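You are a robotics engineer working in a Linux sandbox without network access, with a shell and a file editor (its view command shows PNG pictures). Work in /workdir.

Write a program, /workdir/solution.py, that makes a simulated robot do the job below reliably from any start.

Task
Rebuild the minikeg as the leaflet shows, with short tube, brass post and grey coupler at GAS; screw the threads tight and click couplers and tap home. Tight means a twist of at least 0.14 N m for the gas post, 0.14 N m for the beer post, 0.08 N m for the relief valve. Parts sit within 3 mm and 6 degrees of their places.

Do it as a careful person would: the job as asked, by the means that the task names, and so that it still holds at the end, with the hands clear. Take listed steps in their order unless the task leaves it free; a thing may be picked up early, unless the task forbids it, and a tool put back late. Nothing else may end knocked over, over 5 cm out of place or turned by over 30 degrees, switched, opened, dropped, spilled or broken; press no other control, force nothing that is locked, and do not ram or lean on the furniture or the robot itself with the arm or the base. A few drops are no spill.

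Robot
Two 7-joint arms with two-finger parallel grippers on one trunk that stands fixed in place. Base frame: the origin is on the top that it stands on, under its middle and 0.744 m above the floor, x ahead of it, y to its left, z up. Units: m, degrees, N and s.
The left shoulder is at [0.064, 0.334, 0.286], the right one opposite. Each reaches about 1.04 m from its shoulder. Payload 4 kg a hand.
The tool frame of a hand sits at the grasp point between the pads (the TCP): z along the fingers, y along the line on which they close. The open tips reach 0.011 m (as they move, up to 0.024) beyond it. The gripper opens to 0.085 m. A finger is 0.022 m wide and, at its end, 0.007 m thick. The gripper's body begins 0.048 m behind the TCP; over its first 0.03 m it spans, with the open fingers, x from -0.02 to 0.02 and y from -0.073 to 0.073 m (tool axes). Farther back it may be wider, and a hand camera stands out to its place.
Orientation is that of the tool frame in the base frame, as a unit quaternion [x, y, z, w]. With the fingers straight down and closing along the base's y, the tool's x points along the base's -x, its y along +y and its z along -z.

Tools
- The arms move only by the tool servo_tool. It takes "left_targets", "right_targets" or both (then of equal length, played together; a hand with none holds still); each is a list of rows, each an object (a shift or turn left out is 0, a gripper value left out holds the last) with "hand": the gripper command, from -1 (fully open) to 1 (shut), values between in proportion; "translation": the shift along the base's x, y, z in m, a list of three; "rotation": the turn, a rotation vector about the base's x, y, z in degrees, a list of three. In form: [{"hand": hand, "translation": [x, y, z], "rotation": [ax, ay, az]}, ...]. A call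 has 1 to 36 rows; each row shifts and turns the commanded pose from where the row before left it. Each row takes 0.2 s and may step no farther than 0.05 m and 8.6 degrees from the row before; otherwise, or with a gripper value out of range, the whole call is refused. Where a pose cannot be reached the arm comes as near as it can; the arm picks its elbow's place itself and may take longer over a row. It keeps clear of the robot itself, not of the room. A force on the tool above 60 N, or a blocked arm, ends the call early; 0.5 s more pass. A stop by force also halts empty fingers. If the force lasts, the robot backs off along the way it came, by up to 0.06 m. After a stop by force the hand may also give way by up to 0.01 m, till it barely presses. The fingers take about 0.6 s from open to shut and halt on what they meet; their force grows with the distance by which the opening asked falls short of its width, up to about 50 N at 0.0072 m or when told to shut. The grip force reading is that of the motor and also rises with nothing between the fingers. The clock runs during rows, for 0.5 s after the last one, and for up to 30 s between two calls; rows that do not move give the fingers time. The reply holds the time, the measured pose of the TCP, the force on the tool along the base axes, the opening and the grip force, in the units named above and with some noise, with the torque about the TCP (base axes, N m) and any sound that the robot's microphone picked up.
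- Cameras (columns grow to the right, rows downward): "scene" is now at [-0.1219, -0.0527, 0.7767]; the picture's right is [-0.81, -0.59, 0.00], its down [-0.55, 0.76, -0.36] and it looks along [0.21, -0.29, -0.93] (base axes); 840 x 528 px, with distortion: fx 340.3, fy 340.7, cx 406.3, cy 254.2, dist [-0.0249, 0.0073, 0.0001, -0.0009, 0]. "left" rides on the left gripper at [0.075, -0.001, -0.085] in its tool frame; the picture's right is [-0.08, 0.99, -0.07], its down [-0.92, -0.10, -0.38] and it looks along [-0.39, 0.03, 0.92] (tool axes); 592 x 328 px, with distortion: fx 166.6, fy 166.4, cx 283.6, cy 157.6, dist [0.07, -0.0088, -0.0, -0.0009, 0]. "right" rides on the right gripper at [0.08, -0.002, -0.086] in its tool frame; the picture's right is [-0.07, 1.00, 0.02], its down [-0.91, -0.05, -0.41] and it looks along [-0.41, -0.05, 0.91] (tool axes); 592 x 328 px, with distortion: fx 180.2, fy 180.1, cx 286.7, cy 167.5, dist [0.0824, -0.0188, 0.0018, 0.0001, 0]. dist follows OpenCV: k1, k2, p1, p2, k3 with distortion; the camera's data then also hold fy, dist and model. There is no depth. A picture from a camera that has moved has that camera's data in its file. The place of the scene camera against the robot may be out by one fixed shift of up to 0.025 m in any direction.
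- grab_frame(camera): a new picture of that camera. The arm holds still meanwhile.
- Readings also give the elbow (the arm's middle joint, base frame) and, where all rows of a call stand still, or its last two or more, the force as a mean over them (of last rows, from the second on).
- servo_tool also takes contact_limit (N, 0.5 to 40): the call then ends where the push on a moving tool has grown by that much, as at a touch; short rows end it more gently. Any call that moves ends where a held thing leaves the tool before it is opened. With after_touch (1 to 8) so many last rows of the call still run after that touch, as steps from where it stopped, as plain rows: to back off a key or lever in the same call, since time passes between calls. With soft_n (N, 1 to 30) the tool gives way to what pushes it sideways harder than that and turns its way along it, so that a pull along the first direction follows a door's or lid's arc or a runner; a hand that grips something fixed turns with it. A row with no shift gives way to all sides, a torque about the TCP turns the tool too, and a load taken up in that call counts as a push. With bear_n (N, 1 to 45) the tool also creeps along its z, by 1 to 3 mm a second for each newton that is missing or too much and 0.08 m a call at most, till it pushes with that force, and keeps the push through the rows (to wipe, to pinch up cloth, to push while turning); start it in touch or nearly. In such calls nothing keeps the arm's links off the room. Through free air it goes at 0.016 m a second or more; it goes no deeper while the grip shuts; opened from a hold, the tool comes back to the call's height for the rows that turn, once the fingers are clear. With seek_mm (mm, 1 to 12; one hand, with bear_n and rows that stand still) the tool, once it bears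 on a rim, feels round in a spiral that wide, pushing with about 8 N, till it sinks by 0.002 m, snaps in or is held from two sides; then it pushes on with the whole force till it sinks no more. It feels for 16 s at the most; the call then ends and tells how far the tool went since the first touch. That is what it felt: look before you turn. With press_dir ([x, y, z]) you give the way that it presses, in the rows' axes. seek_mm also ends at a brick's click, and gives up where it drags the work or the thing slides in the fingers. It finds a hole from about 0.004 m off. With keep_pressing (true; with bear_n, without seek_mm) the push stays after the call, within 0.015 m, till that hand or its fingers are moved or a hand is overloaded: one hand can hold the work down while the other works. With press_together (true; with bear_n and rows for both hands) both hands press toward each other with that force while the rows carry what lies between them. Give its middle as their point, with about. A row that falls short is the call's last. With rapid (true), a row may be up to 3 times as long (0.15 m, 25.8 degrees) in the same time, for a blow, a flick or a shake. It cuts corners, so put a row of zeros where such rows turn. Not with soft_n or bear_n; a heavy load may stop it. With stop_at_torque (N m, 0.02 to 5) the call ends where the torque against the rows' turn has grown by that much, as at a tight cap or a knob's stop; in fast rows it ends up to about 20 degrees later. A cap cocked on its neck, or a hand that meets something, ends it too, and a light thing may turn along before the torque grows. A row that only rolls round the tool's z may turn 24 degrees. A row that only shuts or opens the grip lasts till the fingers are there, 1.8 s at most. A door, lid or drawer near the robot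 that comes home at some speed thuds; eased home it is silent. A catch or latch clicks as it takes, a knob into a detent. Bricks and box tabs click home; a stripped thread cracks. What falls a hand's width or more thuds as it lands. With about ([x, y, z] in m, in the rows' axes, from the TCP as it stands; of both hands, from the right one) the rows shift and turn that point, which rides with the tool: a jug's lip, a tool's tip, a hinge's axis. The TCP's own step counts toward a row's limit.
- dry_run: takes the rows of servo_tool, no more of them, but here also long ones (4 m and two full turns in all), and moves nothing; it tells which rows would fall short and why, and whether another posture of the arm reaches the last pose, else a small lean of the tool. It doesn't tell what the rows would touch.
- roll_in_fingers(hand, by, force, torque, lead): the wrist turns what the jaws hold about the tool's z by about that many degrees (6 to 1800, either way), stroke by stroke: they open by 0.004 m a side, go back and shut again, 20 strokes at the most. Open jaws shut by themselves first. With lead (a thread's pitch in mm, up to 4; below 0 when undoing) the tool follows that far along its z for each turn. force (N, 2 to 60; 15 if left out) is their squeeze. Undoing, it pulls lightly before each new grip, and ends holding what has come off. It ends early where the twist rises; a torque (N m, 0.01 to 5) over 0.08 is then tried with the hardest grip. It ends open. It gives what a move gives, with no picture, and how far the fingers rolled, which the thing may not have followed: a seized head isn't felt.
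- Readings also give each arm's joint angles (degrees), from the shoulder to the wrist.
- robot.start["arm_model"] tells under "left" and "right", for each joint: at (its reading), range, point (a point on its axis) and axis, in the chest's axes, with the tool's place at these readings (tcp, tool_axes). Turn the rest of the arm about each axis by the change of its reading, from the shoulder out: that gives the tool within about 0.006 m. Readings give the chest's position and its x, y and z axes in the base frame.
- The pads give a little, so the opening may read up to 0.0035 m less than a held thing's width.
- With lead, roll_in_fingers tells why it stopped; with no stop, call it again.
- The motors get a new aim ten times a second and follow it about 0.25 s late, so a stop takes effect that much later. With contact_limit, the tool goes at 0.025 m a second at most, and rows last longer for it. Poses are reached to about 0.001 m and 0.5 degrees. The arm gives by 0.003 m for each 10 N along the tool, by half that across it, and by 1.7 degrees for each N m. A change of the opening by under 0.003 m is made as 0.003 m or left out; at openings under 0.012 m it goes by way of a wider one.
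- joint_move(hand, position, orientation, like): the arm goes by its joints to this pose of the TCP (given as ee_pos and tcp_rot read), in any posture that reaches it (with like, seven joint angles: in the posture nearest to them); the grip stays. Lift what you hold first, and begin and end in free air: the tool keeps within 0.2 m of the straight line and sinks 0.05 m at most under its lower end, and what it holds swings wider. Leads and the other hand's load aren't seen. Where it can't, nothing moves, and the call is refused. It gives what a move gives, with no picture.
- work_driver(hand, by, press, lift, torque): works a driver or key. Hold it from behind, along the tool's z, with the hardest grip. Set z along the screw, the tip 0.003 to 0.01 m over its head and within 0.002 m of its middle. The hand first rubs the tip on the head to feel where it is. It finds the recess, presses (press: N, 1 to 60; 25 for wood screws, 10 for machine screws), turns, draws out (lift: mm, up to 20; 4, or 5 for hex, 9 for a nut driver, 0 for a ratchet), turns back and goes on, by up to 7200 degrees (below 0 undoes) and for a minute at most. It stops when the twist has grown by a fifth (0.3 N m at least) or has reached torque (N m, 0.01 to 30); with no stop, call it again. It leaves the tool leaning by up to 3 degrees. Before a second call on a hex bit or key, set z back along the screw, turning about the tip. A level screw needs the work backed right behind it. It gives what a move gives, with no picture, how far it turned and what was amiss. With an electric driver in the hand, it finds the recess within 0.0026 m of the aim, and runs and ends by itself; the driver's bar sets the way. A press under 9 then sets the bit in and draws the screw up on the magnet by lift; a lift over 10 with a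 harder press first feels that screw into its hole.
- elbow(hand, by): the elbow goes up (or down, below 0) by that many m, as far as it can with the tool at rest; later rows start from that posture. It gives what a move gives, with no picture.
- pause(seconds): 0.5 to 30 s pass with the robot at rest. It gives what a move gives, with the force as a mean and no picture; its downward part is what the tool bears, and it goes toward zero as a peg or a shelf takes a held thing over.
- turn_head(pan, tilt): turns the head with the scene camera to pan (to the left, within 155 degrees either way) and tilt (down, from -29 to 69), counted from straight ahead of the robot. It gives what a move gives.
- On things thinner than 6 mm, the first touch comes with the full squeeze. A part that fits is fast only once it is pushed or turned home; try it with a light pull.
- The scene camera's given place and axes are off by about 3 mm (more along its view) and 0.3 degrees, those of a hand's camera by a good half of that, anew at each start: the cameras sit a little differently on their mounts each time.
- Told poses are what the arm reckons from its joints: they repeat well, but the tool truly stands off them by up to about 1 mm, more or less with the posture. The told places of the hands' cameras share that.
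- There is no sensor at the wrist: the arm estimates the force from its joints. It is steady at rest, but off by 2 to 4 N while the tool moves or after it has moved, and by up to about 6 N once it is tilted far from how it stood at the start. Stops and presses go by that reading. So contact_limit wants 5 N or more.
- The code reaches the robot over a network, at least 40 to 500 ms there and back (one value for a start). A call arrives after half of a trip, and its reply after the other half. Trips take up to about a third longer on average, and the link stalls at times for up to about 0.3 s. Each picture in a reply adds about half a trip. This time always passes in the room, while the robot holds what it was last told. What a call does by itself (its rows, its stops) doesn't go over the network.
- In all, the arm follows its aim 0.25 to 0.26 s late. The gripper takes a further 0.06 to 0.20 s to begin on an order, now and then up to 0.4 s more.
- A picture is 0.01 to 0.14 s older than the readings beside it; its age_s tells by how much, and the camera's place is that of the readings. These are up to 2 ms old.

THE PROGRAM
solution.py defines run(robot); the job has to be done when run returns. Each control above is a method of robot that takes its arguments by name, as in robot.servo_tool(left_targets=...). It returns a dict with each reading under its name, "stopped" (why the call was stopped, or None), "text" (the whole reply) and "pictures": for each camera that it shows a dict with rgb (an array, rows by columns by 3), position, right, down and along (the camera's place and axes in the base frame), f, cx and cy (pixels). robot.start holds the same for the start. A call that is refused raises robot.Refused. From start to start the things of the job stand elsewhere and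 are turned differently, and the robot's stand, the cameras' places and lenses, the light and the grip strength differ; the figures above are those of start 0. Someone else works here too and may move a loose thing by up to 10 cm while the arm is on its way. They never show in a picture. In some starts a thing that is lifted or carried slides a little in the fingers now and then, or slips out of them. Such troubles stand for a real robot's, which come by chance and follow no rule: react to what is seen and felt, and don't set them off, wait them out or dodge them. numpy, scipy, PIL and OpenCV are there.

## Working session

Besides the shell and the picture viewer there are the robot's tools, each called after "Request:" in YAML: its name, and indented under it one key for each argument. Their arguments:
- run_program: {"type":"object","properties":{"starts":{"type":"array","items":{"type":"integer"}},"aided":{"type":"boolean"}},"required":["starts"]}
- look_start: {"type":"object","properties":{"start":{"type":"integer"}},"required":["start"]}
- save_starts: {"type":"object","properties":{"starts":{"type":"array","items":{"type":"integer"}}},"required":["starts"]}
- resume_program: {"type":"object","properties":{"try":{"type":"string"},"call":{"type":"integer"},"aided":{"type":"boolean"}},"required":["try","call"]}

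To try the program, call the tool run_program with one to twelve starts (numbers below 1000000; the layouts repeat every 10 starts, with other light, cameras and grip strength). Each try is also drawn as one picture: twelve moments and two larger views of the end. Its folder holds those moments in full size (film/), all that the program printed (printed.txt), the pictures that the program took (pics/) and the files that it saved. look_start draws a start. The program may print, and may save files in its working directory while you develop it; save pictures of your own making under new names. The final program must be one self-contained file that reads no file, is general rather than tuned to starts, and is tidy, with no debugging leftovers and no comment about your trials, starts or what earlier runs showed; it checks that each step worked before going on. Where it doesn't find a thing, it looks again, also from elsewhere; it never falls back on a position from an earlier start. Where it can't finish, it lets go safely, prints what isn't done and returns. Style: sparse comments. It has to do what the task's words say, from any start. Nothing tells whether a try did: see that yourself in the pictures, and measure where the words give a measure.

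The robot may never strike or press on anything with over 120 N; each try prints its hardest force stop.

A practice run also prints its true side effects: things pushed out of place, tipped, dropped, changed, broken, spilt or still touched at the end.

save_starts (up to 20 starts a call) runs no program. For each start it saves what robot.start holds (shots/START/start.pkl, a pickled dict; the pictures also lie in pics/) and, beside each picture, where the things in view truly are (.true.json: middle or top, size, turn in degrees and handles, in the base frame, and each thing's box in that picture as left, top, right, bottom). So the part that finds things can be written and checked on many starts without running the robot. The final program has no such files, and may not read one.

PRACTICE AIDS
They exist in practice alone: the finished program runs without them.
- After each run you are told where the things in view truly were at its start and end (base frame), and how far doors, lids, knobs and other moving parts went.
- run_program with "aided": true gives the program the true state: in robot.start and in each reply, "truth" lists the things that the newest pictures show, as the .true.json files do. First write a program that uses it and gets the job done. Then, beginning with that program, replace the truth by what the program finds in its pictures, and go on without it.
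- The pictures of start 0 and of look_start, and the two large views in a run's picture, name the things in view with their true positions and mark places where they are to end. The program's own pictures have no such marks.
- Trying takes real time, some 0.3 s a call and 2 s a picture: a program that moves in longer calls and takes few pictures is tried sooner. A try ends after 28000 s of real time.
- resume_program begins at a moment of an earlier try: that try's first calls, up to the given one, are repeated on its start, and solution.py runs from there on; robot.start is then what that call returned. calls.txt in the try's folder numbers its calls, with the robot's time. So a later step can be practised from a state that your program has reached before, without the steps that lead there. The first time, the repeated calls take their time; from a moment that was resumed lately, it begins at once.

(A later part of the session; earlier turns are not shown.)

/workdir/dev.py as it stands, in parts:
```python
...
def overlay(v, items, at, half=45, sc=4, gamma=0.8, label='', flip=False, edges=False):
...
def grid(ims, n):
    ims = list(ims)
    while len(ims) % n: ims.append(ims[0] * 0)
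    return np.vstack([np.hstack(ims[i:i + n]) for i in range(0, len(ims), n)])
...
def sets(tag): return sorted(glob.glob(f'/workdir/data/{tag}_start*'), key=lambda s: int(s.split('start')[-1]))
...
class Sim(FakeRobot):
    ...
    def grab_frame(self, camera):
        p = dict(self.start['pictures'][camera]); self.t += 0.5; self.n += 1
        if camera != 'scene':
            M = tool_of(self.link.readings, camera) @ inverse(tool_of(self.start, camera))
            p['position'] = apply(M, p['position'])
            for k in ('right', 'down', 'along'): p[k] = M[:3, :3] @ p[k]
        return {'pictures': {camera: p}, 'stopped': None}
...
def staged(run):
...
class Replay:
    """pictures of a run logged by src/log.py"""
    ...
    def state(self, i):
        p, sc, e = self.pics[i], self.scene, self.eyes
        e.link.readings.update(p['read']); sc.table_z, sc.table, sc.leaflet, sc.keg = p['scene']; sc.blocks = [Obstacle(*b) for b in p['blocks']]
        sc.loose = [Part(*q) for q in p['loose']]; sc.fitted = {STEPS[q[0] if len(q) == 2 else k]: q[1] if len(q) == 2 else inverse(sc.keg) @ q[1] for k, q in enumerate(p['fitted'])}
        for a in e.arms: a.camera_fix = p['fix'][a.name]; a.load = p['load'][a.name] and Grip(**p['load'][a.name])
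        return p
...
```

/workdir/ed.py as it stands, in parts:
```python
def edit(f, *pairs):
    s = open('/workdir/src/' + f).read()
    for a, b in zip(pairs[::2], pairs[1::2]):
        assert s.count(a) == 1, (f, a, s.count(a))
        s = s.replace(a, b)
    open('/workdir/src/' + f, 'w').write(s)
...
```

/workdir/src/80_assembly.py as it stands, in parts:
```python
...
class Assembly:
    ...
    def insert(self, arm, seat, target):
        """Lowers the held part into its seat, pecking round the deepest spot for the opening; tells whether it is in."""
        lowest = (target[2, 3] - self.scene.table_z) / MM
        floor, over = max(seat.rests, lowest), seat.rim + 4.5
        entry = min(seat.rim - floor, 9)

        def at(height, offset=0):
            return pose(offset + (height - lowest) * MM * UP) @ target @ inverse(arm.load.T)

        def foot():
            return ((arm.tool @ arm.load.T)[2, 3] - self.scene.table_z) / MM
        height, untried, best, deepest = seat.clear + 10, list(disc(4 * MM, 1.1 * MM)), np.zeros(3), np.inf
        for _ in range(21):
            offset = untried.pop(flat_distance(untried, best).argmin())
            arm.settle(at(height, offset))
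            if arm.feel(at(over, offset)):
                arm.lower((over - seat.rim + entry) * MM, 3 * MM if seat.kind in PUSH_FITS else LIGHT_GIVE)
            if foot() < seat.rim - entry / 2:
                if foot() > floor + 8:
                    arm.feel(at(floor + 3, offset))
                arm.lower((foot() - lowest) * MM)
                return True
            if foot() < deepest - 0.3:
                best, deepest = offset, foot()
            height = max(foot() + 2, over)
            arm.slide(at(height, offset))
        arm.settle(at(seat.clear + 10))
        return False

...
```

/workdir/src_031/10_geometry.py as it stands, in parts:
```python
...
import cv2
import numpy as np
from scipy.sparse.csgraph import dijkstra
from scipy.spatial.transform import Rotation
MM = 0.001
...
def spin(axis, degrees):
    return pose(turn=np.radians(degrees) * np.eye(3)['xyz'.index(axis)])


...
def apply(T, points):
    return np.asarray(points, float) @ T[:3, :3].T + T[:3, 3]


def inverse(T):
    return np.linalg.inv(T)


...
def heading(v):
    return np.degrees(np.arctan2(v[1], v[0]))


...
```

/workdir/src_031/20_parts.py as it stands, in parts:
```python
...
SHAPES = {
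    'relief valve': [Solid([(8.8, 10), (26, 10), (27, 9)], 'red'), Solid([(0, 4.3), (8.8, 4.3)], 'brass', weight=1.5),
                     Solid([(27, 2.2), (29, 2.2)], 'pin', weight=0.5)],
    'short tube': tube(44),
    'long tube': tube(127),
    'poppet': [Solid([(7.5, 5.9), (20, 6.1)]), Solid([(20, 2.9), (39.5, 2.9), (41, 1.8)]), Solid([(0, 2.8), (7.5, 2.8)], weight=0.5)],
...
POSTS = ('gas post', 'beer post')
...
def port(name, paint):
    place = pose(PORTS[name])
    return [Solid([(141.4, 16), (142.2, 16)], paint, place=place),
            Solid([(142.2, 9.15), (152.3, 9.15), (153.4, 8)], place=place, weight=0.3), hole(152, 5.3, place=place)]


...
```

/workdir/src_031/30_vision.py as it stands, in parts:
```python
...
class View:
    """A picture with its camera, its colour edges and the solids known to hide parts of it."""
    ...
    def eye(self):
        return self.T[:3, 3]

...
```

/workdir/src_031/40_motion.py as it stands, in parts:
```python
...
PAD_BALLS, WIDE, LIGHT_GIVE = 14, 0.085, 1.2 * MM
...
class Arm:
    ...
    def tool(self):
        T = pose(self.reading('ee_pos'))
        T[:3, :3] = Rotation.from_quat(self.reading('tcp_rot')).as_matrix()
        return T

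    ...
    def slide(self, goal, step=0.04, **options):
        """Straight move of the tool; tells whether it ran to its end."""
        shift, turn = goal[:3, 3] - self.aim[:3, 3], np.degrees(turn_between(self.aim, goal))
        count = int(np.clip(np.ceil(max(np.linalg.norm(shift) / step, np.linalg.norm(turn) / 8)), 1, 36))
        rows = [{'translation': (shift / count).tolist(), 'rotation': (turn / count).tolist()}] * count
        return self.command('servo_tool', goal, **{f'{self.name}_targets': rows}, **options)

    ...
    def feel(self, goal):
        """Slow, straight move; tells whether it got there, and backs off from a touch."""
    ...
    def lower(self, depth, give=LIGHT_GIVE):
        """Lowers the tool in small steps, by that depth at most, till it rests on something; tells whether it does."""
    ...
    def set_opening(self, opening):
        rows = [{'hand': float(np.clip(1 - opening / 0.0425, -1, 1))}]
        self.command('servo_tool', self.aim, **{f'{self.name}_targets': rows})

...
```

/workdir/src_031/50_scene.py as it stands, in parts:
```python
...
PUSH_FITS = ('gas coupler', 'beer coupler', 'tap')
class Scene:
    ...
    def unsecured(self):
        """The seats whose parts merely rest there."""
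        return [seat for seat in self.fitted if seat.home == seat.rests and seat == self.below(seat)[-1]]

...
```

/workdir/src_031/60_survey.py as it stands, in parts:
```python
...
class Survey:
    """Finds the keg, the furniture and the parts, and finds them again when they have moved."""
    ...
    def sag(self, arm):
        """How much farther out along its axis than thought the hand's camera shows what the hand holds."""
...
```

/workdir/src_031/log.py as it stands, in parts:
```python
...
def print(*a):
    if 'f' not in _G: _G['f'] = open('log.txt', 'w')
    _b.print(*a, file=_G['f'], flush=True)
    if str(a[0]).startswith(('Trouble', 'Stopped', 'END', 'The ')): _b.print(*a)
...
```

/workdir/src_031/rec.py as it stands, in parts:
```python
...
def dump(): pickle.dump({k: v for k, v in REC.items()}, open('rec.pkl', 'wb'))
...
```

View /workdir/v/a.png

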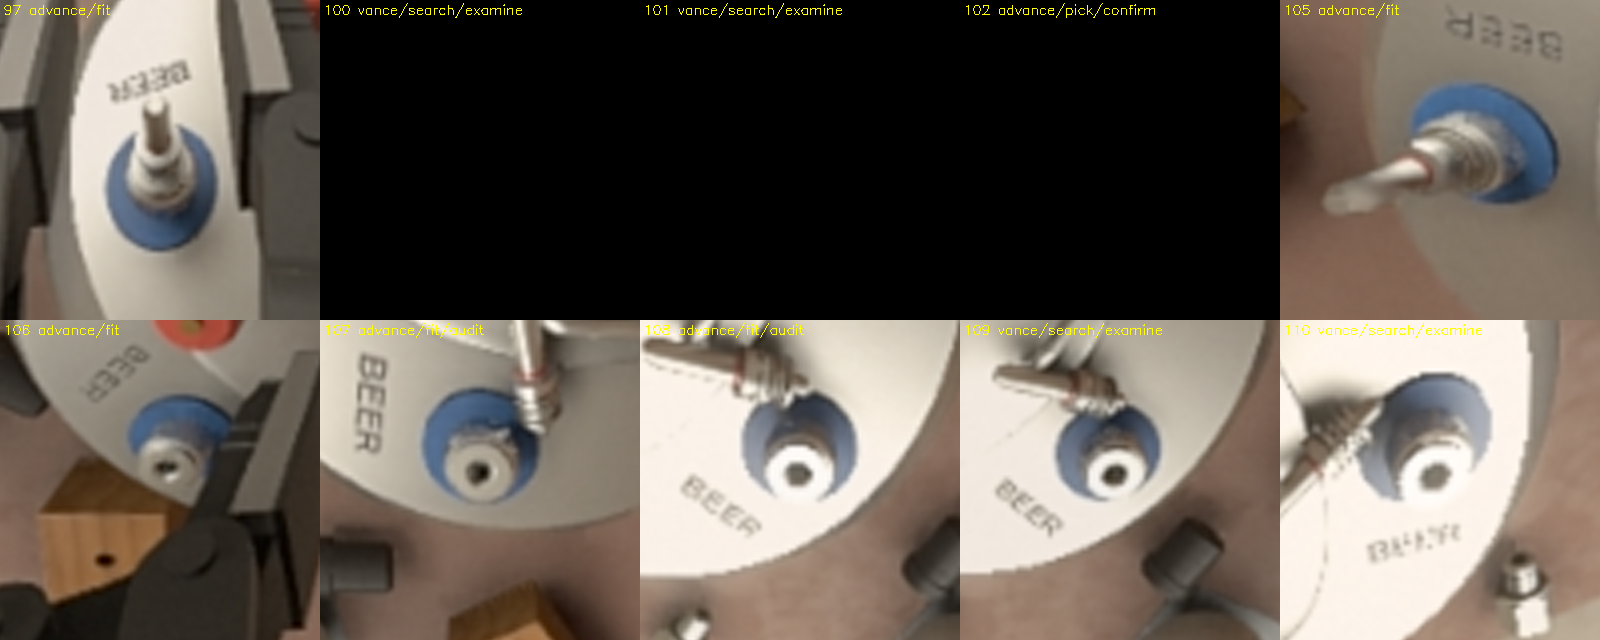

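```bash
cd /workdir; ls data/031_start103/film; grep -n "roll_in" data/031_start103/calls.txt | sed -n 11,24p | tr '\n' ';'; cat > solution.py <<'EOF'
def run(robot):
    robot.turn_head(pan=-15, tilt=66)
    r = robot.grab_frame(camera='scene')
    r2 = robot.grab_frame(camera='left')
    r3 = robot.grab_frame(camera='right')
    print([(t['name'], t['centre'], t['tilt']) for x in (r, r2, r3) for t in x['truth'] if t['name'] in ('poppet', 'party minikeg')])
EOF
```

```text
00_0s.png
01_37s.png
02_98s.png
03_185s.png
04_296s.png
05_465s.png
06_721s.png
07_903s.png
08_1110s.png
09_1376s.png
10_1797s.png
11_2200s.png
```

Request:
resume_program:
  try: "031_start103"
  call: 526
  aided: true

```text
start 103: the program ran to its end; ended at 1224 s after 4 calls; force stops 0; side effects: none; picture: runs/033_start103/film.png
truly, at the start (base frame, m): party minikeg middle [0.22, -0.076, 0.077], turned -103.0 degrees; short dip tube middle [0.138, 0.267, 0.021], turned -143.0 degrees; poppet middle [0.162, 0.225, 0.005], turned 93.0 degrees; long dip tube middle [0.221, -0.327, 0.067], turned -170.0 degrees; poppet middle [0.251, -0.381, 0.053], turned 23.0 degrees; gas post middle [0.034, 0.098, 0.012], turned -1.0 degrees; gas coupler middle [0.012, 0.212, 0.012], turned -31.0 degrees; beer post middle [0.007, -0.158, 0.012], turned -6.0 degrees; beer coupler middle [0.133, -0.262, 0.015], turned -6.0 degrees; relief valve middle [0.189, 0.086, 0.009], turned -126.0 degrees; keg tap middle [0.263, -0.445, 0.061], turned -61.0 degrees; leaflet middle [0.487, 0.192, 0.132], turned -90.0 degrees; high oak block middle [0.251, -0.381, 0.019], turned -61.0 degrees
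truly, at the end (base frame, m): party minikeg middle [0.219, -0.076, 0.077], turned -103.0 degrees; poppet middle [0.219, -0.108, 0.149], turned -180.0 degrees; long dip tube middle [0.206, -0.132, 0.092], turned -124.0 degrees; poppet middle [0.233, -0.02, 0.169], turned 76.0 degrees; gas post middle [0.233, -0.02, 0.167], turned -88.0 degrees; gas coupler middle [0.012, 0.212, 0.012], turned -31.0 degrees; beer post middle [0.007, -0.158, 0.012], turned -6.0 degrees; beer coupler middle [0.133, -0.262, 0.015], turned -6.0 degrees; relief valve middle [0.188, -0.069, 0.159], turned 115.0 degrees; keg tap middle [0.263, -0.445, 0.061], turned -61.0 degrees; low oak block middle [0.24, 0.191, 0.009], turned -97.0 degrees; leaflet middle [0.487, 0.192, 0.132], turned -90.0 degrees; high oak block middle [0.251, -0.381, 0.019], turned -61.0 degrees
[('party minikeg', [0.219, -0.076, 0.077], 0), ('poppet', [0.219, -0.108, 0.149], 74), ('poppet', [0.233, -0.02, 0.169], 0), ('party minikeg', [0.219, -0.076, 0.077], 0), ('poppet', [0.219, -0.108, 0.149], 74), ('poppet', [0.233, -0.02, 0.169], 0), ('party minikeg', [0.219, -0.076, 0.077], 0), ('poppet', [0.219, -0.108, 0.149], 74), ('poppet', [0.233, -0.02, 0.169], 0)]
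```

```bash
cd /workdir; python3 - <<'EOF'
import cv2
im=cv2.imread('data/031_start103/film/08_1110s.png'); print(im.shape)
cv2.imwrite('v/a.png',cv2.resize(im[130:330,320:600],None,fx=4,fy=4,interpolation=cv2.INTER_CUBIC))
EOF
```

```text
(400, 640, 3)
```

View /workdir/v/a.png

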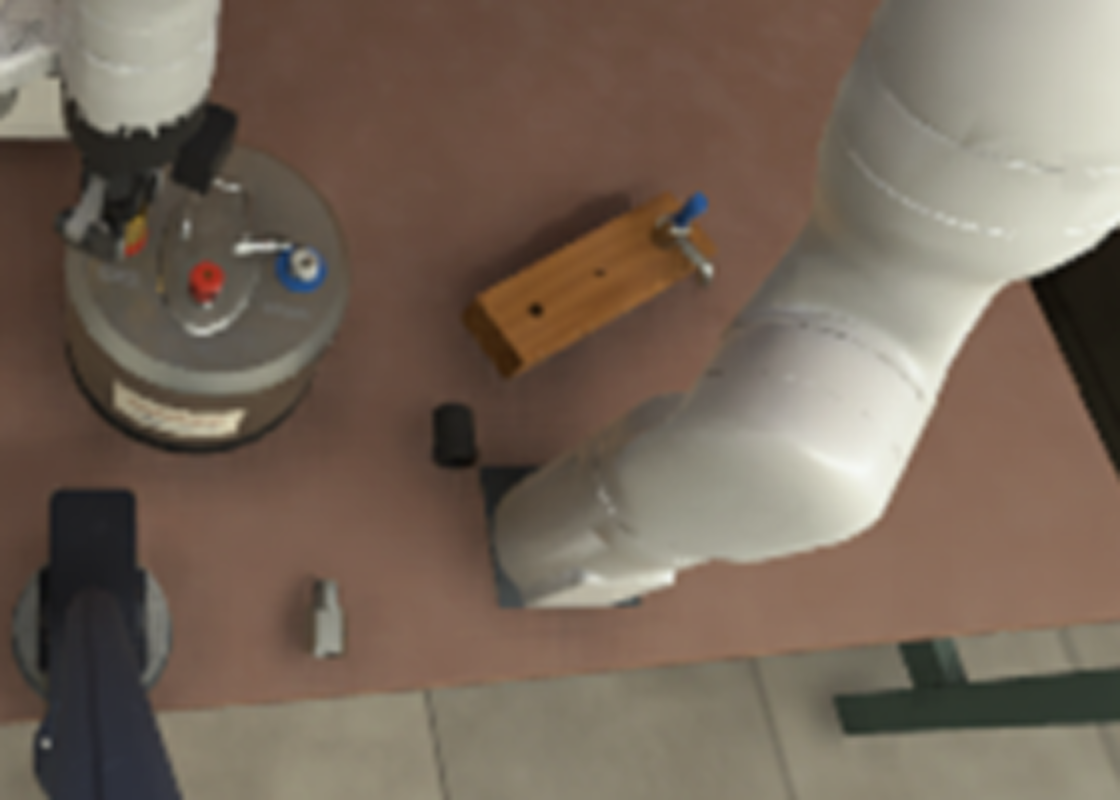

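```bash
cd /workdir; python3 - <<'EOF'
import pickle
rec=pickle.load(open('data/031_start103/rec.pkl','rb'))
C=[(c[1],c[2]) for c in rec['calls'] if 496<=c[0]<=507]
open('solution.py','w').write('import numpy as np\nC='+repr(C)+'''
def run(robot):
    for i,(c,a) in enumerate(C):
        r=getattr(robot,c)(**a)
        x=robot.grab_frame(camera='scene')
        print(496+i, r['right_ee_pos'], r['right_ft_force'], r.get('heard'), [(t['name'][:5], t['centre'], t['tilt']) for t in x['truth'] if t['name'] in ('poppet', 'party minikeg','gas post')])
''')
EOF
```

```text
(no output)
```

Request:
resume_program:
  try: "031_start103"
  call: 495
  aided: true

```text
start 103: the program ran to its end; ended at 1113 s after 24 calls; force stops 0; side effects: none; picture: runs/034_start103/film.png
truly, at the start (base frame, m): party minikeg middle [0.22, -0.076, 0.077], turned -103.0 degrees; short dip tube middle [0.138, 0.267, 0.021], turned -143.0 degrees; poppet middle [0.162, 0.225, 0.005], turned 93.0 degrees; long dip tube middle [0.221, -0.327, 0.067], turned -170.0 degrees; poppet middle [0.251, -0.381, 0.053], turned 23.0 degrees; gas post middle [0.034, 0.098, 0.012], turned -1.0 degrees; gas coupler middle [0.012, 0.212, 0.012], turned -31.0 degrees; beer post middle [0.007, -0.158, 0.012], turned -6.0 degrees; beer coupler middle [0.133, -0.262, 0.015], turned -6.0 degrees; relief valve middle [0.189, 0.086, 0.009], turned -126.0 degrees; keg tap middle [0.263, -0.445, 0.061], turned -61.0 degrees; leaflet middle [0.487, 0.192, 0.132], turned -90.0 degrees; high oak block middle [0.251, -0.381, 0.019], turned -61.0 degrees
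truly, at the end (base frame, m): party minikeg middle [0.22, -0.076, 0.077], turned -103.0 degrees; poppet middle [0.289, 0.114, 0.005], turned -25.0 degrees; long dip tube middle [0.207, -0.133, 0.092], turned -125.0 degrees; poppet middle [0.233, -0.019, 0.169], turned 76.0 degrees; gas post middle [0.233, -0.02, 0.171], turned -89.0 degrees; gas coupler middle [0.012, 0.212, 0.012], turned -31.0 degrees; beer post middle [0.007, -0.158, 0.012], turned -6.0 degrees; beer coupler middle [0.133, -0.262, 0.015], turned -6.0 degrees; relief valve middle [0.188, -0.069, 0.159], turned 115.0 degrees; keg tap middle [0.263, -0.445, 0.061], turned -61.0 degrees; low oak block middle [0.24, 0.191, 0.009], turned -97.0 degrees; leaflet middle [0.487, 0.192, 0.132], turned -90.0 degrees; high oak block middle [0.251, -0.381, 0.019], turned -61.0 degrees
496 [0.2327, -0.0211, 0.2287] [-1.5, 0.4, -0.9] None [('party', [0.219, -0.076, 0.077], 0), ('poppe', [0.205, -0.133, 0.169], 0), ('poppe', [0.231, -0.02, 0.169], 0), ('gas p', [0.232, -0.021, 0.222], 0)]
497 [0.2324, -0.0204, 0.1866] [0.1, 0.4, -1.9] None [('party', [0.219, -0.076, 0.077], 0), ('poppe', [0.205, -0.133, 0.169], 0), ('poppe', [0.231, -0.02, 0.169], 0), ('gas p', [0.232, -0.021, 0.18], 0)]
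498 [0.2323, -0.0215, 0.1849] [-1.0, -0.3, -2.7] None [('party', [0.219, -0.076, 0.077], 0), ('poppe', [0.205, -0.133, 0.169], 0), ('poppe', [0.232, -0.02, 0.169], 2), ('gas p', [0.232, -0.022, 0.178], 0)]
499 [0.2328, -0.0211, 0.1835] [-1.2, 0.6, -0.1] None [('party', [0.219, -0.076, 0.077], 0), ('poppe', [0.205, -0.133, 0.169], 0), ('poppe', [0.232, -0.02, 0.169], 1), ('gas p', [0.232, -0.021, 0.176], 0)]
500 [0.2329, -0.0205, 0.1807] [-0.8, 1.2, -2.4] None [('party', [0.22, -0.076, 0.077], 0), ('poppe', [0.235, -0.051, 0.155], 123), ('poppe', [0.233, -0.019, 0.169], 1), ('gas p', [0.233, -0.02, 0.174], 1)]
501 [0.2327, -0.0203, 0.1792] [-0.7, 5.2, -4.9] thud [('party', [0.22, -0.076, 0.077], 0), ('poppe', [0.292, 0.119, 0.012], 65), ('poppe', [0.233, -0.019, 0.169], 0), ('gas p', [0.233, -0.02, 0.172], 0)]
502 [0.2328, -0.02, 0.179] [-1.8, 2.8, 1.1] None [('party', [0.22, -0.076, 0.077], 0), ('poppe', [0.289, 0.114, 0.005], 90), ('poppe', [0.233, -0.019, 0.169], 0), ('gas p', [0.233, -0.02, 0.172], 0)]
503 [0.2328, -0.02, 0.179] [-2.5, 1.8, 5.8] None [('party', [0.22, -0.076, 0.077], 0), ('poppe', [0.289, 0.114, 0.005], 90), ('poppe', [0.233, -0.019, 0.169], 0), ('gas p', [0.233, -0.02, 0.172], 0)]
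504 [0.2328, -0.02, 0.179] [-1.9, 2.8, 1.2] None [('party', [0.22, -0.076, 0.077], 0), ('poppe', [0.289, 0.114, 0.005], 90), ('poppe', [0.233, -0.019, 0.169], 0), ('gas p', [0.233, -0.02, 0.172], 0)]
505 [0.2334, -0.0209, 0.1778] [-1.9, -0.1, -1.1] None [('party', [0.22, -0.076, 0.077], 0), ('poppe', [0.289, 0.114, 0.005], 90), ('poppe', [0.233, -0.019, 0.169], 0), ('gas p', [0.233, -0.02, 0.172], 0)]
506 [0.2324, -0.0207, 0.1777] [-2.6, -1.0, -0.5] None [('party', [0.22, -0.076, 0.077], 0), ('poppe', [0.289, 0.114, 0.005], 90), ('poppe', [0.233, -0.019, 0.169], 0), ('gas p', [0.233, -0.02, 0.172], 0)]
507 [0.2337, -0.0189, 0.1773] [-1.6, -1.4, -1.1] None [('party', [0.22, -0.076, 0.077], 0), ('poppe', [0.289, 0.114, 0.005], 90), ('poppe', [0.233, -0.019, 0.169], 0), ('gas p', [0.233, -0.02, 0.171], 0)]
```

```bash
cd /workdir; cat > solution.py <<'EOF'
import numpy as np
def run(robot):
    S={'r':robot.start}
    def show(tag):
        r=S['r']; x=robot.grab_frame(camera='scene')
        print(tag, np.round(np.array(r['right_ee_pos'])*1000,1), r['right_ft_force'], round(r['right_gripper_width']*1000,1), r.get('heard') or '', r['stopped'] or '', *[(t['name'][:2], *[round(c*1000) for c in t['centre']], t['tilt']) for t in x['truth'] if t['name'] in ('poppet','gas post')])
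    def to(x,y,z):
        for _ in range(2):
            d=np.array([x,y,z])/1000-S['r']['right_ee_pos']; n=int(np.linalg.norm(d)/0.005)+1
            S['r']=robot.servo_tool(right_targets=[{'translation':(d/n).tolist()}]*n)
            break
    def dz(z): S['r']=robot.servo_tool(right_targets=[{'translation':[0,0,z/2000]}]*2)
    def hand(w): S['r']=robot.servo_tool(right_targets=[{'hand':1-w/42.5}])
    to(232.6,-21.1,229); dz(-20); dz(-20); dz(-4.5); show('over')
    for k,(x,y) in enumerate([(0,0),(1,0),(0,-1),(0,-1),(-4,0),(0,5)]):
        S['r']=robot.servo_tool(right_targets=[{'translation':[x/1000,y/1000,0]}]); show(f'{k} at')
        hand(30); show('  open')
        dz(-5.3); hand(0); show('  shut')
        dz(3); 
        if S['r']['right_ft_force'][2]<-6:
            show('  stuck'); dz(-3); S['r']=robot.roll_in_fingers(hand='right',by=-120,lead=-1.5); show('  unscrewed'); hand(0); dz(184.5-S['r']['right_ee_pos'][2]*1000)
        else: dz(2.3)
EOF
```

```text
(no output)
```

Request:
resume_program:
  try: "031_start103"
  call: 495
  aided: true

```text
start 103: the program ran to its end; ended at 1129 s after 59 calls; force stops 0; side effects: none; picture: runs/035_start103/film.png
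truly, at the start (base frame, m): party minikeg middle [0.22, -0.076, 0.077], turned -103.0 degrees; short dip tube middle [0.138, 0.267, 0.021], turned -143.0 degrees; poppet middle [0.162, 0.225, 0.005], turned 93.0 degrees; long dip tube middle [0.221, -0.327, 0.067], turned -170.0 degrees; poppet middle [0.251, -0.381, 0.053], turned 23.0 degrees; gas post middle [0.034, 0.098, 0.012], turned -1.0 degrees; gas coupler middle [0.012, 0.212, 0.012], turned -31.0 degrees; beer post middle [0.007, -0.158, 0.012], turned -6.0 degrees; beer coupler middle [0.133, -0.262, 0.015], turned -6.0 degrees; relief valve middle [0.189, 0.086, 0.009], turned -126.0 degrees; keg tap middle [0.263, -0.445, 0.061], turned -61.0 degrees; leaflet middle [0.487, 0.192, 0.132], turned -90.0 degrees; high oak block middle [0.251, -0.381, 0.019], turned -61.0 degrees
truly, at the end (base frame, m): party minikeg middle [0.22, -0.077, 0.077], turned -103.0 degrees; short dip tube middle [0.233, -0.021, 0.133], turned -162.0 degrees; poppet middle [0.249, -0.133, 0.145], turned -49.0 degrees; long dip tube middle [0.207, -0.133, 0.092], turned -132.0 degrees; gas post middle [0.191, -0.021, 0.152], turned 50.0 degrees; gas coupler middle [0.012, 0.212, 0.012], turned -31.0 degrees; beer post middle [0.007, -0.158, 0.012], turned -6.0 degrees; beer coupler middle [0.133, -0.262, 0.015], turned -6.0 degrees; relief valve middle [0.189, -0.07, 0.159], turned 114.0 degrees; keg tap middle [0.263, -0.445, 0.061], turned -61.0 degrees; low oak block middle [0.24, 0.191, 0.009], turned -97.0 degrees; leaflet middle [0.487, 0.192, 0.132], turned -90.0 degrees; high oak block middle [0.251, -0.381, 0.019], turned -61.0 degrees
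over [232.7 -22.  184.7] [-1.7, -0.3, -2.4] 25.9   ('po', 205, -133, 169, 0) ('po', 232, -21, 169, 2) ('ga', 232, -22, 178, 0)
0 at [232.7 -21.9 184.9] [-1.7, -0.3, -2.3] 25.9   ('po', 205, -133, 169, 0) ('po', 232, -21, 169, 2) ('ga', 232, -22, 178, 0)
  open [232.8 -22.  184.9] [-1.7, -0.3, -1.8] 30.4   ('po', 205, -133, 169, 0) ('po', 231, -20, 169, 0) ('ga', 232, -20, 172, 0)
  shut [232.8 -20.2 180.5] [-2.1, 2.7, -1.7] 25.9   ('po', 205, -133, 169, 0) ('po', 231, -20, 169, 0) ('ga', 232, -20, 172, 0)
1 at [233.8 -21.8 185.7] [-3.2, 1.7, -0.7] 25.9   ('po', 205, -133, 169, 0) ('po', 232, -20, 169, 3) ('ga', 233, -22, 177, 0)
  open [234.  -21.6 185.5] [-2.1, -0.1, -1.6] 30.4   ('po', 205, -133, 169, 0) ('po', 231, -19, 169, 0) ('ga', 232, -20, 172, 0)
  shut [233.8 -20.  179.6] [-1.8, 3.0, -0.4] 25.9   ('po', 205, -133, 169, 0) ('po', 231, -19, 169, 0) ('ga', 232, -20, 172, 0)
2 at [233.7 -22.9 185.1] [-0.8, 2.4, -2.1] 25.9   ('po', 205, -133, 169, 0) ('po', 232, -21, 169, 2) ('ga', 232, -23, 177, 0)
  open [233.7 -22.5 185. ] [-0.4, 1.9, -1.9] 30.4   ('po', 205, -133, 169, 0) ('po', 232, -20, 169, 0) ('ga', 232, -20, 172, 0)
  shut [233.8 -20.  180.3] [-1.4, 4.4, 0.0] 25.9   ('po', 205, -133, 169, 0) ('po', 232, -20, 169, 0) ('ga', 232, -20, 172, 0)
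3 at [233.7 -22.8 185.7] [-1.6, 0.5, 0.5] 25.9   ('po', 205, -133, 169, 0) ('po', 232, -21, 169, 2) ('ga', 232, -23, 177, 0)
  open [233.7 -23.8 185.2] [-1.2, 0.2, -1.3] 30.4   ('po', 205, -133, 169, 0) ('po', 234, -20, 169, 5) ('ga', 235, -25, 173, 13)
  shut [233.7 -23.1 181.2] [-2.5, 0.4, 3.7] 25.9   ('po', 247, -131, 145, 90) ('po', 233, -22, 169, 4) ('ga', 233, -23, 177, 2)
4 at [229.9 -23.8 185.2] [-0.9, -0.7, -1.7] 25.9   ('po', 249, -133, 145, 90) ('po', 231, -23, 169, 6) ('ga', 229, -24, 181, 2)
  open [229.9 -23.8 184.9] [-0.9, -0.9, -1.0] 30.4   ('po', 249, -133, 145, 90) ('po', 195, -19, 150, 81) ('ga', 191, -21, 152, 90)
  shut [230.  -23.8 180.3] [-1.7, -1.1, -0.5] 0.0   ('po', 249, -133, 145, 90) ('po', 195, -19, 150, 81) ('ga', 191, -21, 152, 90)
5 at [229.9 -18.2 185.4] [-1.0, -1.2, -0.4] 0.0   ('po', 249, -133, 145, 90) ('po', 195, -19, 150, 81) ('ga', 191, -21, 152, 90)
  open [229.9 -18.4 185.2] [-1.0, -1.2, -0.5] 30.1   ('po', 249, -133, 145, 90) ('po', 195, -19, 150, 81) ('ga', 191, -21, 152, 90)
  shut [229.5 -18.8 179.9] [-0.7, -1.5, -0.3] 0.0   ('po', 249, -133, 145, 90) ('po', 195, -19, 150, 81) ('ga', 191, -21, 152, 90)
```

```bash
cd /workdir; cat > t59.py <<'EOF'
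import glob,re,collections
S=collections.defaultdict(list); F=collections.defaultdict(list)
for f in sorted(glob.glob('data/02[4-9]_*/log.txt')+glob.glob('data/03*/log.txt')):
    kind=None; L=[]
    for l in open(f):
        if m:=re.match(r'advance .* pic=\d+ (.*) \w+$',l): kind=m[1]
        if m:=re.match(r' +lower \w+ foot \[(.*?)\]',l): L.append([float(x) for x in m[1].split()])
        elif L and not l.lstrip().startswith('['):
            S[kind].append(len(L)-1); F[kind].append(L[-1][2])
            if len(L)>2: print(f[5:17],kind,len(L)-1,[x[2] for x in L][:6],L[0][:2],L[-1])
            L=[]
import numpy as np
for k in S: print(k,collections.Counter(S[k]),np.percentile(F[k],[0,5,50,95,100]).round(1))
EOF
python3 t59.py
```

```text
024_start49/ gas post 2 [154.4, 149.2, 149.2] [-57.2, 0.3] [-58.7, 0.1, 149.2]
025_start61/ beer post 20 [157.5, 157.3, 152.1, 152.1, 152.0, 157.3] [58.3, 0.4] [55.9, 1.2, 159.3]
025_start61/ beer post 3 [152.8, 153.3, 149.1, 148.5] [58.1, -0.2] [57.9, -0.7, 148.5]
027_start84/ gas post 3 [153.7, 153.9, 149.2, 149.2] [-57.7, 0.2] [-57.5, -0.8, 149.2]
031_start103 poppet 13 [156.8, 156.8, 156.8, 156.7, 156.9, 157.1] [58.5, 0.2] [56.2, -0.4, 150.5]
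relief valve Counter({1: 38}) [147.5 148.6 150.  150.8 151.4]
short tube Counter({1: 39}) [118.2 118.2 120.5 123.2 140.2]
long tube Counter({1: 36}) [36.6 37.  37.9 38.4 61.4]
poppet Counter({1: 73, 13: 1}) [148.  148.3 148.9 149.8 151.1]
gas post Counter({1: 35, 2: 1, 3: 1}) [148.3 148.5 149.2 149.7 150.9]
beer post Counter({1: 35, 20: 1, 3: 1}) [147.7 148.6 148.9 150.1 159.3]
gas coupler Counter({1: 35}) [173.4 174.3 174.8 176.3 184.3]
beer coupler Counter({1: 35}) [173.2 174.  174.6 175.2 175.4]
tap Counter({1: 38}) [200.4 200.5 201.2 202.4 202.7]
```

```bash
cd /workdir; cat > solution.py <<'EOF'
import numpy as np, pickle
def run(robot):
    S={'r':robot.start}; P=[]
    def show(tag):
        r=S['r']; x=robot.grab_frame(camera='right'); P.append((tag,x))
        print(tag, np.round(np.array(r['right_ee_pos'])*1000,1), round(r['right_gripper_width']*1000,1), *[(t['name'][:2], *[round(c*1000) for c in t['centre']], t['tilt']) for t in x['truth'] if t['name'] in ('poppet','gas post')])
    def to(x,y,z):
        d=np.array([x,y,z])/1000-S['r']['right_ee_pos']; n=int(np.linalg.norm(d)/0.005)+1
        S['r']=robot.servo_tool(right_targets=[{'translation':(d/n).tolist()}]*n)
    def dz(z): S['r']=robot.servo_tool(right_targets=[{'translation':[0,0,z/2000]}]*2)
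    def hand(w): S['r']=robot.servo_tool(right_targets=[{'hand':1-w/42.5}])
    show('hover'); to(232.6,-20.1,229); dz(-20); dz(-20); dz(-4.5)
    for k,(x,y,d) in enumerate([(0,0,5.3),(2.5,0,5.3),(-5,0,5.3),(2.5,3,5.3),(0,-3,9.3)]):
        S['r']=robot.servo_tool(right_targets=[{'translation':[x/1000,y/1000,0]}]); show(f'{k} at')
        hand(30.5)
        dz(-d); hand(0); show('  shut'); dz(5.3)
    pickle.dump(P,open('P.pkl','wb'))
EOF
```

```text
(no output)
```

Request:
resume_program:
  try: "031_start103"
  call: 495
  aided: true

```text
start 103: the program ran to its end; ended at 1115 s after 40 calls; force stops 0; side effects: hb gas tube is still touched; picture: runs/036_start103/film.png
truly, at the start (base frame, m): party minikeg middle [0.22, -0.076, 0.077], turned -103.0 degrees; short dip tube middle [0.138, 0.267, 0.021], turned -143.0 degrees; poppet middle [0.162, 0.225, 0.005], turned 93.0 degrees; long dip tube middle [0.221, -0.327, 0.067], turned -170.0 degrees; poppet middle [0.251, -0.381, 0.053], turned 23.0 degrees; gas post middle [0.034, 0.098, 0.012], turned -1.0 degrees; gas coupler middle [0.012, 0.212, 0.012], turned -31.0 degrees; beer post middle [0.007, -0.158, 0.012], turned -6.0 degrees; beer coupler middle [0.133, -0.262, 0.015], turned -6.0 degrees; relief valve middle [0.189, 0.086, 0.009], turned -126.0 degrees; keg tap middle [0.263, -0.445, 0.061], turned -61.0 degrees; leaflet middle [0.487, 0.192, 0.132], turned -90.0 degrees; high oak block middle [0.251, -0.381, 0.019], turned -61.0 degrees
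truly, at the end (base frame, m): party minikeg middle [0.219, -0.076, 0.077], turned -103.0 degrees; short dip tube middle [0.232, -0.02, 0.138], turned -135.0 degrees; poppet middle [0.205, -0.133, 0.169], turned 77.0 degrees; long dip tube middle [0.205, -0.133, 0.092], turned -125.0 degrees; gas post middle [0.192, -0.031, 0.152], turned 131.0 degrees; gas coupler middle [0.012, 0.212, 0.012], turned -31.0 degrees; beer post middle [0.007, -0.158, 0.012], turned -6.0 degrees; beer coupler middle [0.133, -0.262, 0.015], turned -6.0 degrees; relief valve middle [0.188, -0.069, 0.159], turned 115.0 degrees; keg tap middle [0.263, -0.445, 0.061], turned -61.0 degrees; low oak block middle [0.24, 0.191, 0.009], turned -97.0 degrees; leaflet middle [0.487, 0.192, 0.132], turned -90.0 degrees; high oak block middle [0.251, -0.381, 0.019], turned -61.0 degrees
hover [231.2 -20.6 249.1] 25.9 ('po', 205, -133, 169, 0) ('po', 231, -20, 169, 0) ('ga', 231, -20, 242, 0)
0 at [233.1 -20.3 185. ] 25.9 ('po', 205, -133, 169, 0) ('po', 232, -20, 169, 1) ('ga', 233, -20, 178, 0)
  shut [232.8 -19.9 180. ] 25.9 ('po', 205, -133, 169, 0) ('po', 232, -20, 169, 0) ('ga', 232, -20, 172, 0)
1 at [234.6 -20.4 185.2] 25.9 ('po', 205, -133, 169, 0) ('po', 232, -20, 169, 4) ('ga', 234, -20, 177, 0)
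  shut [235.5 -20.1 179.9] 25.9 ('po', 205, -133, 169, 0) ('po', 232, -20, 169, 0) ('ga', 232, -20, 172, 0)
2 at [231.6 -20.2 185.7] 25.9 ('po', 205, -133, 169, 0) ('po', 230, -20, 169, 3) ('ga', 228, -20, 178, 0)
  shut [230.1 -20.7 179.2] 0.0 ('po', 205, -133, 169, 0) ('po', 195, -28, 150, 81) ('ga', 192, -31, 152, 90)
3 at [232.5 -17.9 185.1] 0.0 ('po', 205, -133, 169, 0) ('po', 195, -28, 150, 81) ('ga', 192, -31, 152, 90)
  shut [232.4 -17.4 179.8] 0.0 ('po', 205, -133, 169, 0) ('po', 195, -28, 150, 81) ('ga', 192, -31, 152, 90)
4 at [232.4 -20.8 184.8] 0.0 ('po', 205, -133, 169, 0) ('po', 195, -28, 150, 81) ('ga', 192, -31, 152, 90)
  shut [232.8 -20.1 177.2] 16.1 ('po', 205, -133, 169, 0) ('po', 195, -28, 150, 81) ('ga', 192, -31, 152, 90)
```

```bash
cd /workdir; cat > t60.py <<'EOF'
from dev import *
R=Replay('data/031_start103'); R.state(105); e=R.eyes; s=Survey(e); arm=e.arms[1]; ims=[]
for tag,x in pickle.load(open(sorted(glob.glob('runs/*/P.pkl'))[-1],'rb')):
    e.link.readings.update(x); e.picture=lambda c:x['pictures']['right']; g=s.sag(arm); print(tag,round(g*1000,1))
    T=arm.tool@inverse(arm.camera_fix)@arm.load.T
    ims.append(overlay(View(x['pictures']['right']),[(SHAPES['gas post'],T)],apply(T,[0,0,.025]),half=50,sc=3,label=tag))
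cv2.imwrite('v/a.png',grid(ims[:3]+ims[-2:],5))
EOF
python3 t60.py
```

```text
hover 0.5
0 at 6.1
  shut 8.7
1 at 6.8
  shut 8.0
2 at 4.4
  shut 4.0
3 at -2.7
  shut 3.8
4 at -2.9
  shut 7.8
```

```bash
cd /workdir; cat > solution.py <<'EOF'
import numpy as np, pickle
def run(robot):
    S={'r':robot.start,'aim':np.array(robot.start['right_ee_pos'])*1000}
    def mv(x,y,z):
        n=2+int(abs(z)/5); S['r']=robot.servo_tool(right_targets=[{'translation':[x/1000/n,y/1000/n,z/1000/n]}]*n); S['aim']+=(x,y,z)
    def to(x,y,z): mv(*(np.array([x,y,z])-S['aim']).tolist())
    def hand(w): S['r']=robot.servo_tool(right_targets=[{'hand':1-w/42.5}])
    def post():
        t=[t for t in robot.grab_frame(camera='right')['truth'] if t['name']=='gas post'][0]; return [round(c*1000) for c in t['centre']]+[t['tilt']]
    to(231.3,-20,200)
    for x,y in [(0,-4.5),(0,-3.5),(0,-2.8),(0,-2),(0,2),(0,3),(-4,0),(-3,0),(-2,0)]:
        to(231.3,-20,190); to(231.3+x,-20+y,190); out=[]; p=post()
        for z in (187,186,185,184.3,183.6,183,182.4,181.8,181.2,180.5,179.5,178.5):
            to(231.3+x,-20+y,z); e=np.array(S['r']['right_ee_pos'])*1000
            out.append('%.1f:%.1f'%(e[2],(e[0]-231.3 if x else e[1]+20)))
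            if e[2]-z>2.5: break
        print(x,y,p,post(),*out); mv(0,0,190-S['aim'][2])
EOF
```

```text
(no output)
```

Request:
resume_program:
  try: "031_start103"
  call: 495
  aided: true

```text
start 103: the program ran to its end; ended at 1178 s after 102 calls; force stops 0; side effects: hb gas post is still touched; picture: runs/037_start103/film.png
truly, at the start (base frame, m): party minikeg middle [0.22, -0.076, 0.077], turned -103.0 degrees; short dip tube middle [0.138, 0.267, 0.021], turned -143.0 degrees; poppet middle [0.162, 0.225, 0.005], turned 93.0 degrees; long dip tube middle [0.221, -0.327, 0.067], turned -170.0 degrees; poppet middle [0.251, -0.381, 0.053], turned 23.0 degrees; gas post middle [0.034, 0.098, 0.012], turned -1.0 degrees; gas coupler middle [0.012, 0.212, 0.012], turned -31.0 degrees; beer post middle [0.007, -0.158, 0.012], turned -6.0 degrees; beer coupler middle [0.133, -0.262, 0.015], turned -6.0 degrees; relief valve middle [0.189, 0.086, 0.009], turned -126.0 degrees; keg tap middle [0.263, -0.445, 0.061], turned -61.0 degrees; leaflet middle [0.487, 0.192, 0.132], turned -90.0 degrees; high oak block middle [0.251, -0.381, 0.019], turned -61.0 degrees
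truly, at the end (base frame, m): party minikeg middle [0.219, -0.076, 0.077], turned -103.0 degrees; poppet middle [0.205, -0.133, 0.169], turned 77.0 degrees; long dip tube middle [0.205, -0.133, 0.092], turned -125.0 degrees; gas post middle [0.229, -0.02, 0.182], turned 152.0 degrees; gas coupler middle [0.012, 0.212, 0.012], turned -31.0 degrees; beer post middle [0.007, -0.158, 0.012], turned -6.0 degrees; beer coupler middle [0.133, -0.262, 0.015], turned -6.0 degrees; relief valve middle [0.188, -0.069, 0.159], turned 115.0 degrees; keg tap middle [0.263, -0.445, 0.061], turned -61.0 degrees; low oak block middle [0.24, 0.191, 0.009], turned -97.0 degrees; leaflet middle [0.487, 0.192, 0.132], turned -90.0 degrees; high oak block middle [0.251, -0.381, 0.019], turned -61.0 degrees
0 -4.5 [231, -24, 183, 0] [231, -24, 179, 0] 187.0:-4.5 186.1:-4.2 186.1:-4.3 186.1:-4.3 186.1:-4.3 186.1:-4.3
0 -3.5 [231, -23, 183, 0] [231, -23, 179, 1] 186.9:-3.6 186.1:-3.5 186.1:-3.5 186.1:-3.5 186.1:-3.5 186.0:-3.5
0 -2.8 [231, -23, 183, 0] [231, -22, 177, 0] 186.4:-2.9 185.4:-2.8 185.2:-2.6 184.7:-2.7 184.5:-2.7 184.5:-2.6 184.5:-2.6 184.5:-2.6
0 -2 [231, -21, 182, 0] [231, -22, 177, 0] 186.4:-1.8 185.5:-1.8 185.4:-1.8 184.1:-1.7 184.1:-1.8 184.1:-1.8 184.1:-1.8 184.0:-1.8 184.0:-1.7
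0 2 [231, -18, 182, 0] [231, -18, 179, 0] 186.4:1.9 186.2:2.1 186.2:2.2 186.1:2.2 186.1:2.2 186.1:2.2
0 3 [231, -17, 182, 0] [231, -17, 179, 0] 186.6:2.7 186.3:3.0 186.3:3.0 186.2:3.0 186.2:3.1
-4 0 [227, -20, 182, 0] [227, -20, 179, 0] 186.2:-3.8 186.2:-3.8 186.2:-3.8 186.2:-3.8 186.2:-3.8
-3 0 [228, -20, 182, 0] [228, -20, 179, 0] 186.2:-3.1 186.1:-3.1 186.1:-3.1 186.1:-3.1 186.1:-3.1 186.1:-3.1
-2 0 [229, -20, 182, 0] [229, -20, 179, 0] 186.2:-2.0 186.2:-1.8 186.2:-1.9 186.2:-1.8 186.2:-1.9
```

```bash
cd /workdir; cat > e.py <<'EOF'
from ed import *
edit('80_assembly.py',
"""        entry = min(seat.rim - floor, 9)
""", """        # A post that takes its thread in a firm grip can jolt a loose poppet out of the other port.
        let_go = seat.kind in POSTS and len(self.scene.unsecured()) > 1
        entry = 1.2 if let_go else min(seat.rim - floor, 9)
""",
"""            if arm.feel(at(over, offset)):
                arm.lower((over - seat.rim + entry) * MM, 3 * MM if seat.kind in PUSH_FITS else LIGHT_GIVE)
            if foot() < seat.rim - entry / 2:
""", """            unhindered = arm.feel(at(over, offset)) and not arm.lower((over - seat.rim + entry) * MM, give)
            if let_go and unhindered:
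                arm.set_opening(arm.load.width + 4.5 * MM)
                return arm.slide(at(floor, offset))
            if foot() < seat.rim - max(entry, 3.6) / 2:
""",
"""        floor, over = max(seat.rests, lowest), seat.rim + 4.5
""", """        floor, over, give = max(seat.rests, lowest), seat.rim + 4.5, 3 * MM if seat.kind in PUSH_FITS else LIGHT_GIVE
""")
EOF
python3 e.py; cat > t61.py <<'EOF'
from dev import *
for run in sets('016'):
    r,e=staged(run); sc=e.scene; back=np.sign(sc.table[:3,0]@-sc.leaflet[:3,0]); F=inverse(sc.table@spin('z',0 if back>0 else 180))
    f=lambda T:'(%d,%d|%d)'%(*((F@T)[:2,3]*100).round(),heading((F@T)[:3,0]))
    print(run[-2:],'base',f(np.eye(4)),'keg',f(sc.keg),'leaf',f(sc.leaflet),*['B%d'%(b.half[2]*2000)+f(b.T) for b in sorted(sc.blocks,key=lambda b:b.half[2])])
    print('     ',*[''.join(w[:2] for w in p.kind.split())+'(%d,%d)'%tuple((apply(F,p.middle)[:2]*100).round())+'_^'[not p.lying] for p in sorted(sc.loose,key=lambda p:p.kind) if not p.buried])
EOF
python3 t61.py
```

```text
30 base (8,-30|-178) keg (-15,0|-85) leaf (8,35|176) B20(-11,33|-124) B40(-6,-22|-127)
      beco(-21,17)_ bepo(-29,20)_ gaco(-27,28)_ gapo(-20,-29)_ po(-16,43)^ reva(-29,8)_ shtu(-32,-27)^
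31 base (9,-24|-174) keg (-24,-2|121) leaf (11,20|-173) B20(-8,32|-52) B40(-13,-32|-121)
      beco(-32,-27)_ bepo(-29,23)_ gaco(-19,24)_ gapo(-23,-19)_ po(-31,34)^ reva(-6,14)_ shtu(-23,28)^
32 base (7,-31|178) keg (-22,-1|-74) leaf (6,28|-177) B40(-9,-25|-62) B60(-6,31|-121)
      beco(-23,-36)_ bepo(-24,-28)_ gaco(-28,25)_ gapo(-23,17)_ po(-14,43)^ reva(-6,15)_ shtu(-20,24)^
33 base (-32,7|-4) keg (-11,-2|-107) leaf (8,24|175) B20(-7,24|80) B40(-10,-32|114)
      beco(-21,-20)_ bepo(-33,-8)_ gaco(-30,29)_ gapo(-28,17)_ po(-14,29)_ reva(-13,15)_ shtu(-16,33)^
34 base (7,-32|176) keg (-19,-3|30) leaf (5,38|173) B20(-10,30|-36) B40(-14,-29|-85)
      beco(-12,-42)_ bepo(-30,17)_ gaco(-20,16)_ gapo(-26,-25)_ po(-29,36)^ reva(-33,25)_ shtu(5,12)^
35 base (9,-18|-174) keg (-15,1|-87) leaf (11,30|178) B20(-5,30|-133) B40(-10,-26|-109)
      beco(-34,10)_ bepo(-30,-14)_ gaco(-32,23)_ gapo(-27,-28)_ po(-15,42)^ reva(-19,16)_ shtu(-24,17)^
36 base (14,-30|-178) keg (-10,-4|-80) leaf (8,33|-178) B20(-12,27|-91) B40(-6,-28|-123)
      beco(-24,25)_ bepo(-27,-31)_ gaco(-19,12)_ gapo(-19,-16)_ po(-31,3)^ reva(-23,20)_ shtu(-20,33)^
37 base (9,-27|-179) keg (-18,3|37) leaf (7,36|175) B20(-11,29|-118) B40(-9,-25|-77)
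      beco(-34,27)_ bepo(-23,-20)_ gaco(-27,34)_ gapo(-26,-33)_ po(-30,29)^ reva(-2,21)_ shtu(-18,39)^
38 base (14,-30|177) keg (-14,-1|155) leaf (2,31|-178) B20(-10,29|-97) B40(-8,-29|-88)
      beco(-22,-41)_ bepo(-23,-29)_ gaco(-23,32)_ gapo(-31,20)_ po(-18,29)^ reva(-30,32)_ shtu(-4,22)^
39 base (14,-29|178) keg (-15,0|-124) leaf (1,37|-177) B40(-6,-30|-68) B60(-15,25|-102)
      beco(-25,20)_ bepo(-28,-21)_ gaco(-31,32)_ gapo(-24,-30)_ po(-11,38)^ reva(-32,20)_ shtu(-2,25)^
```

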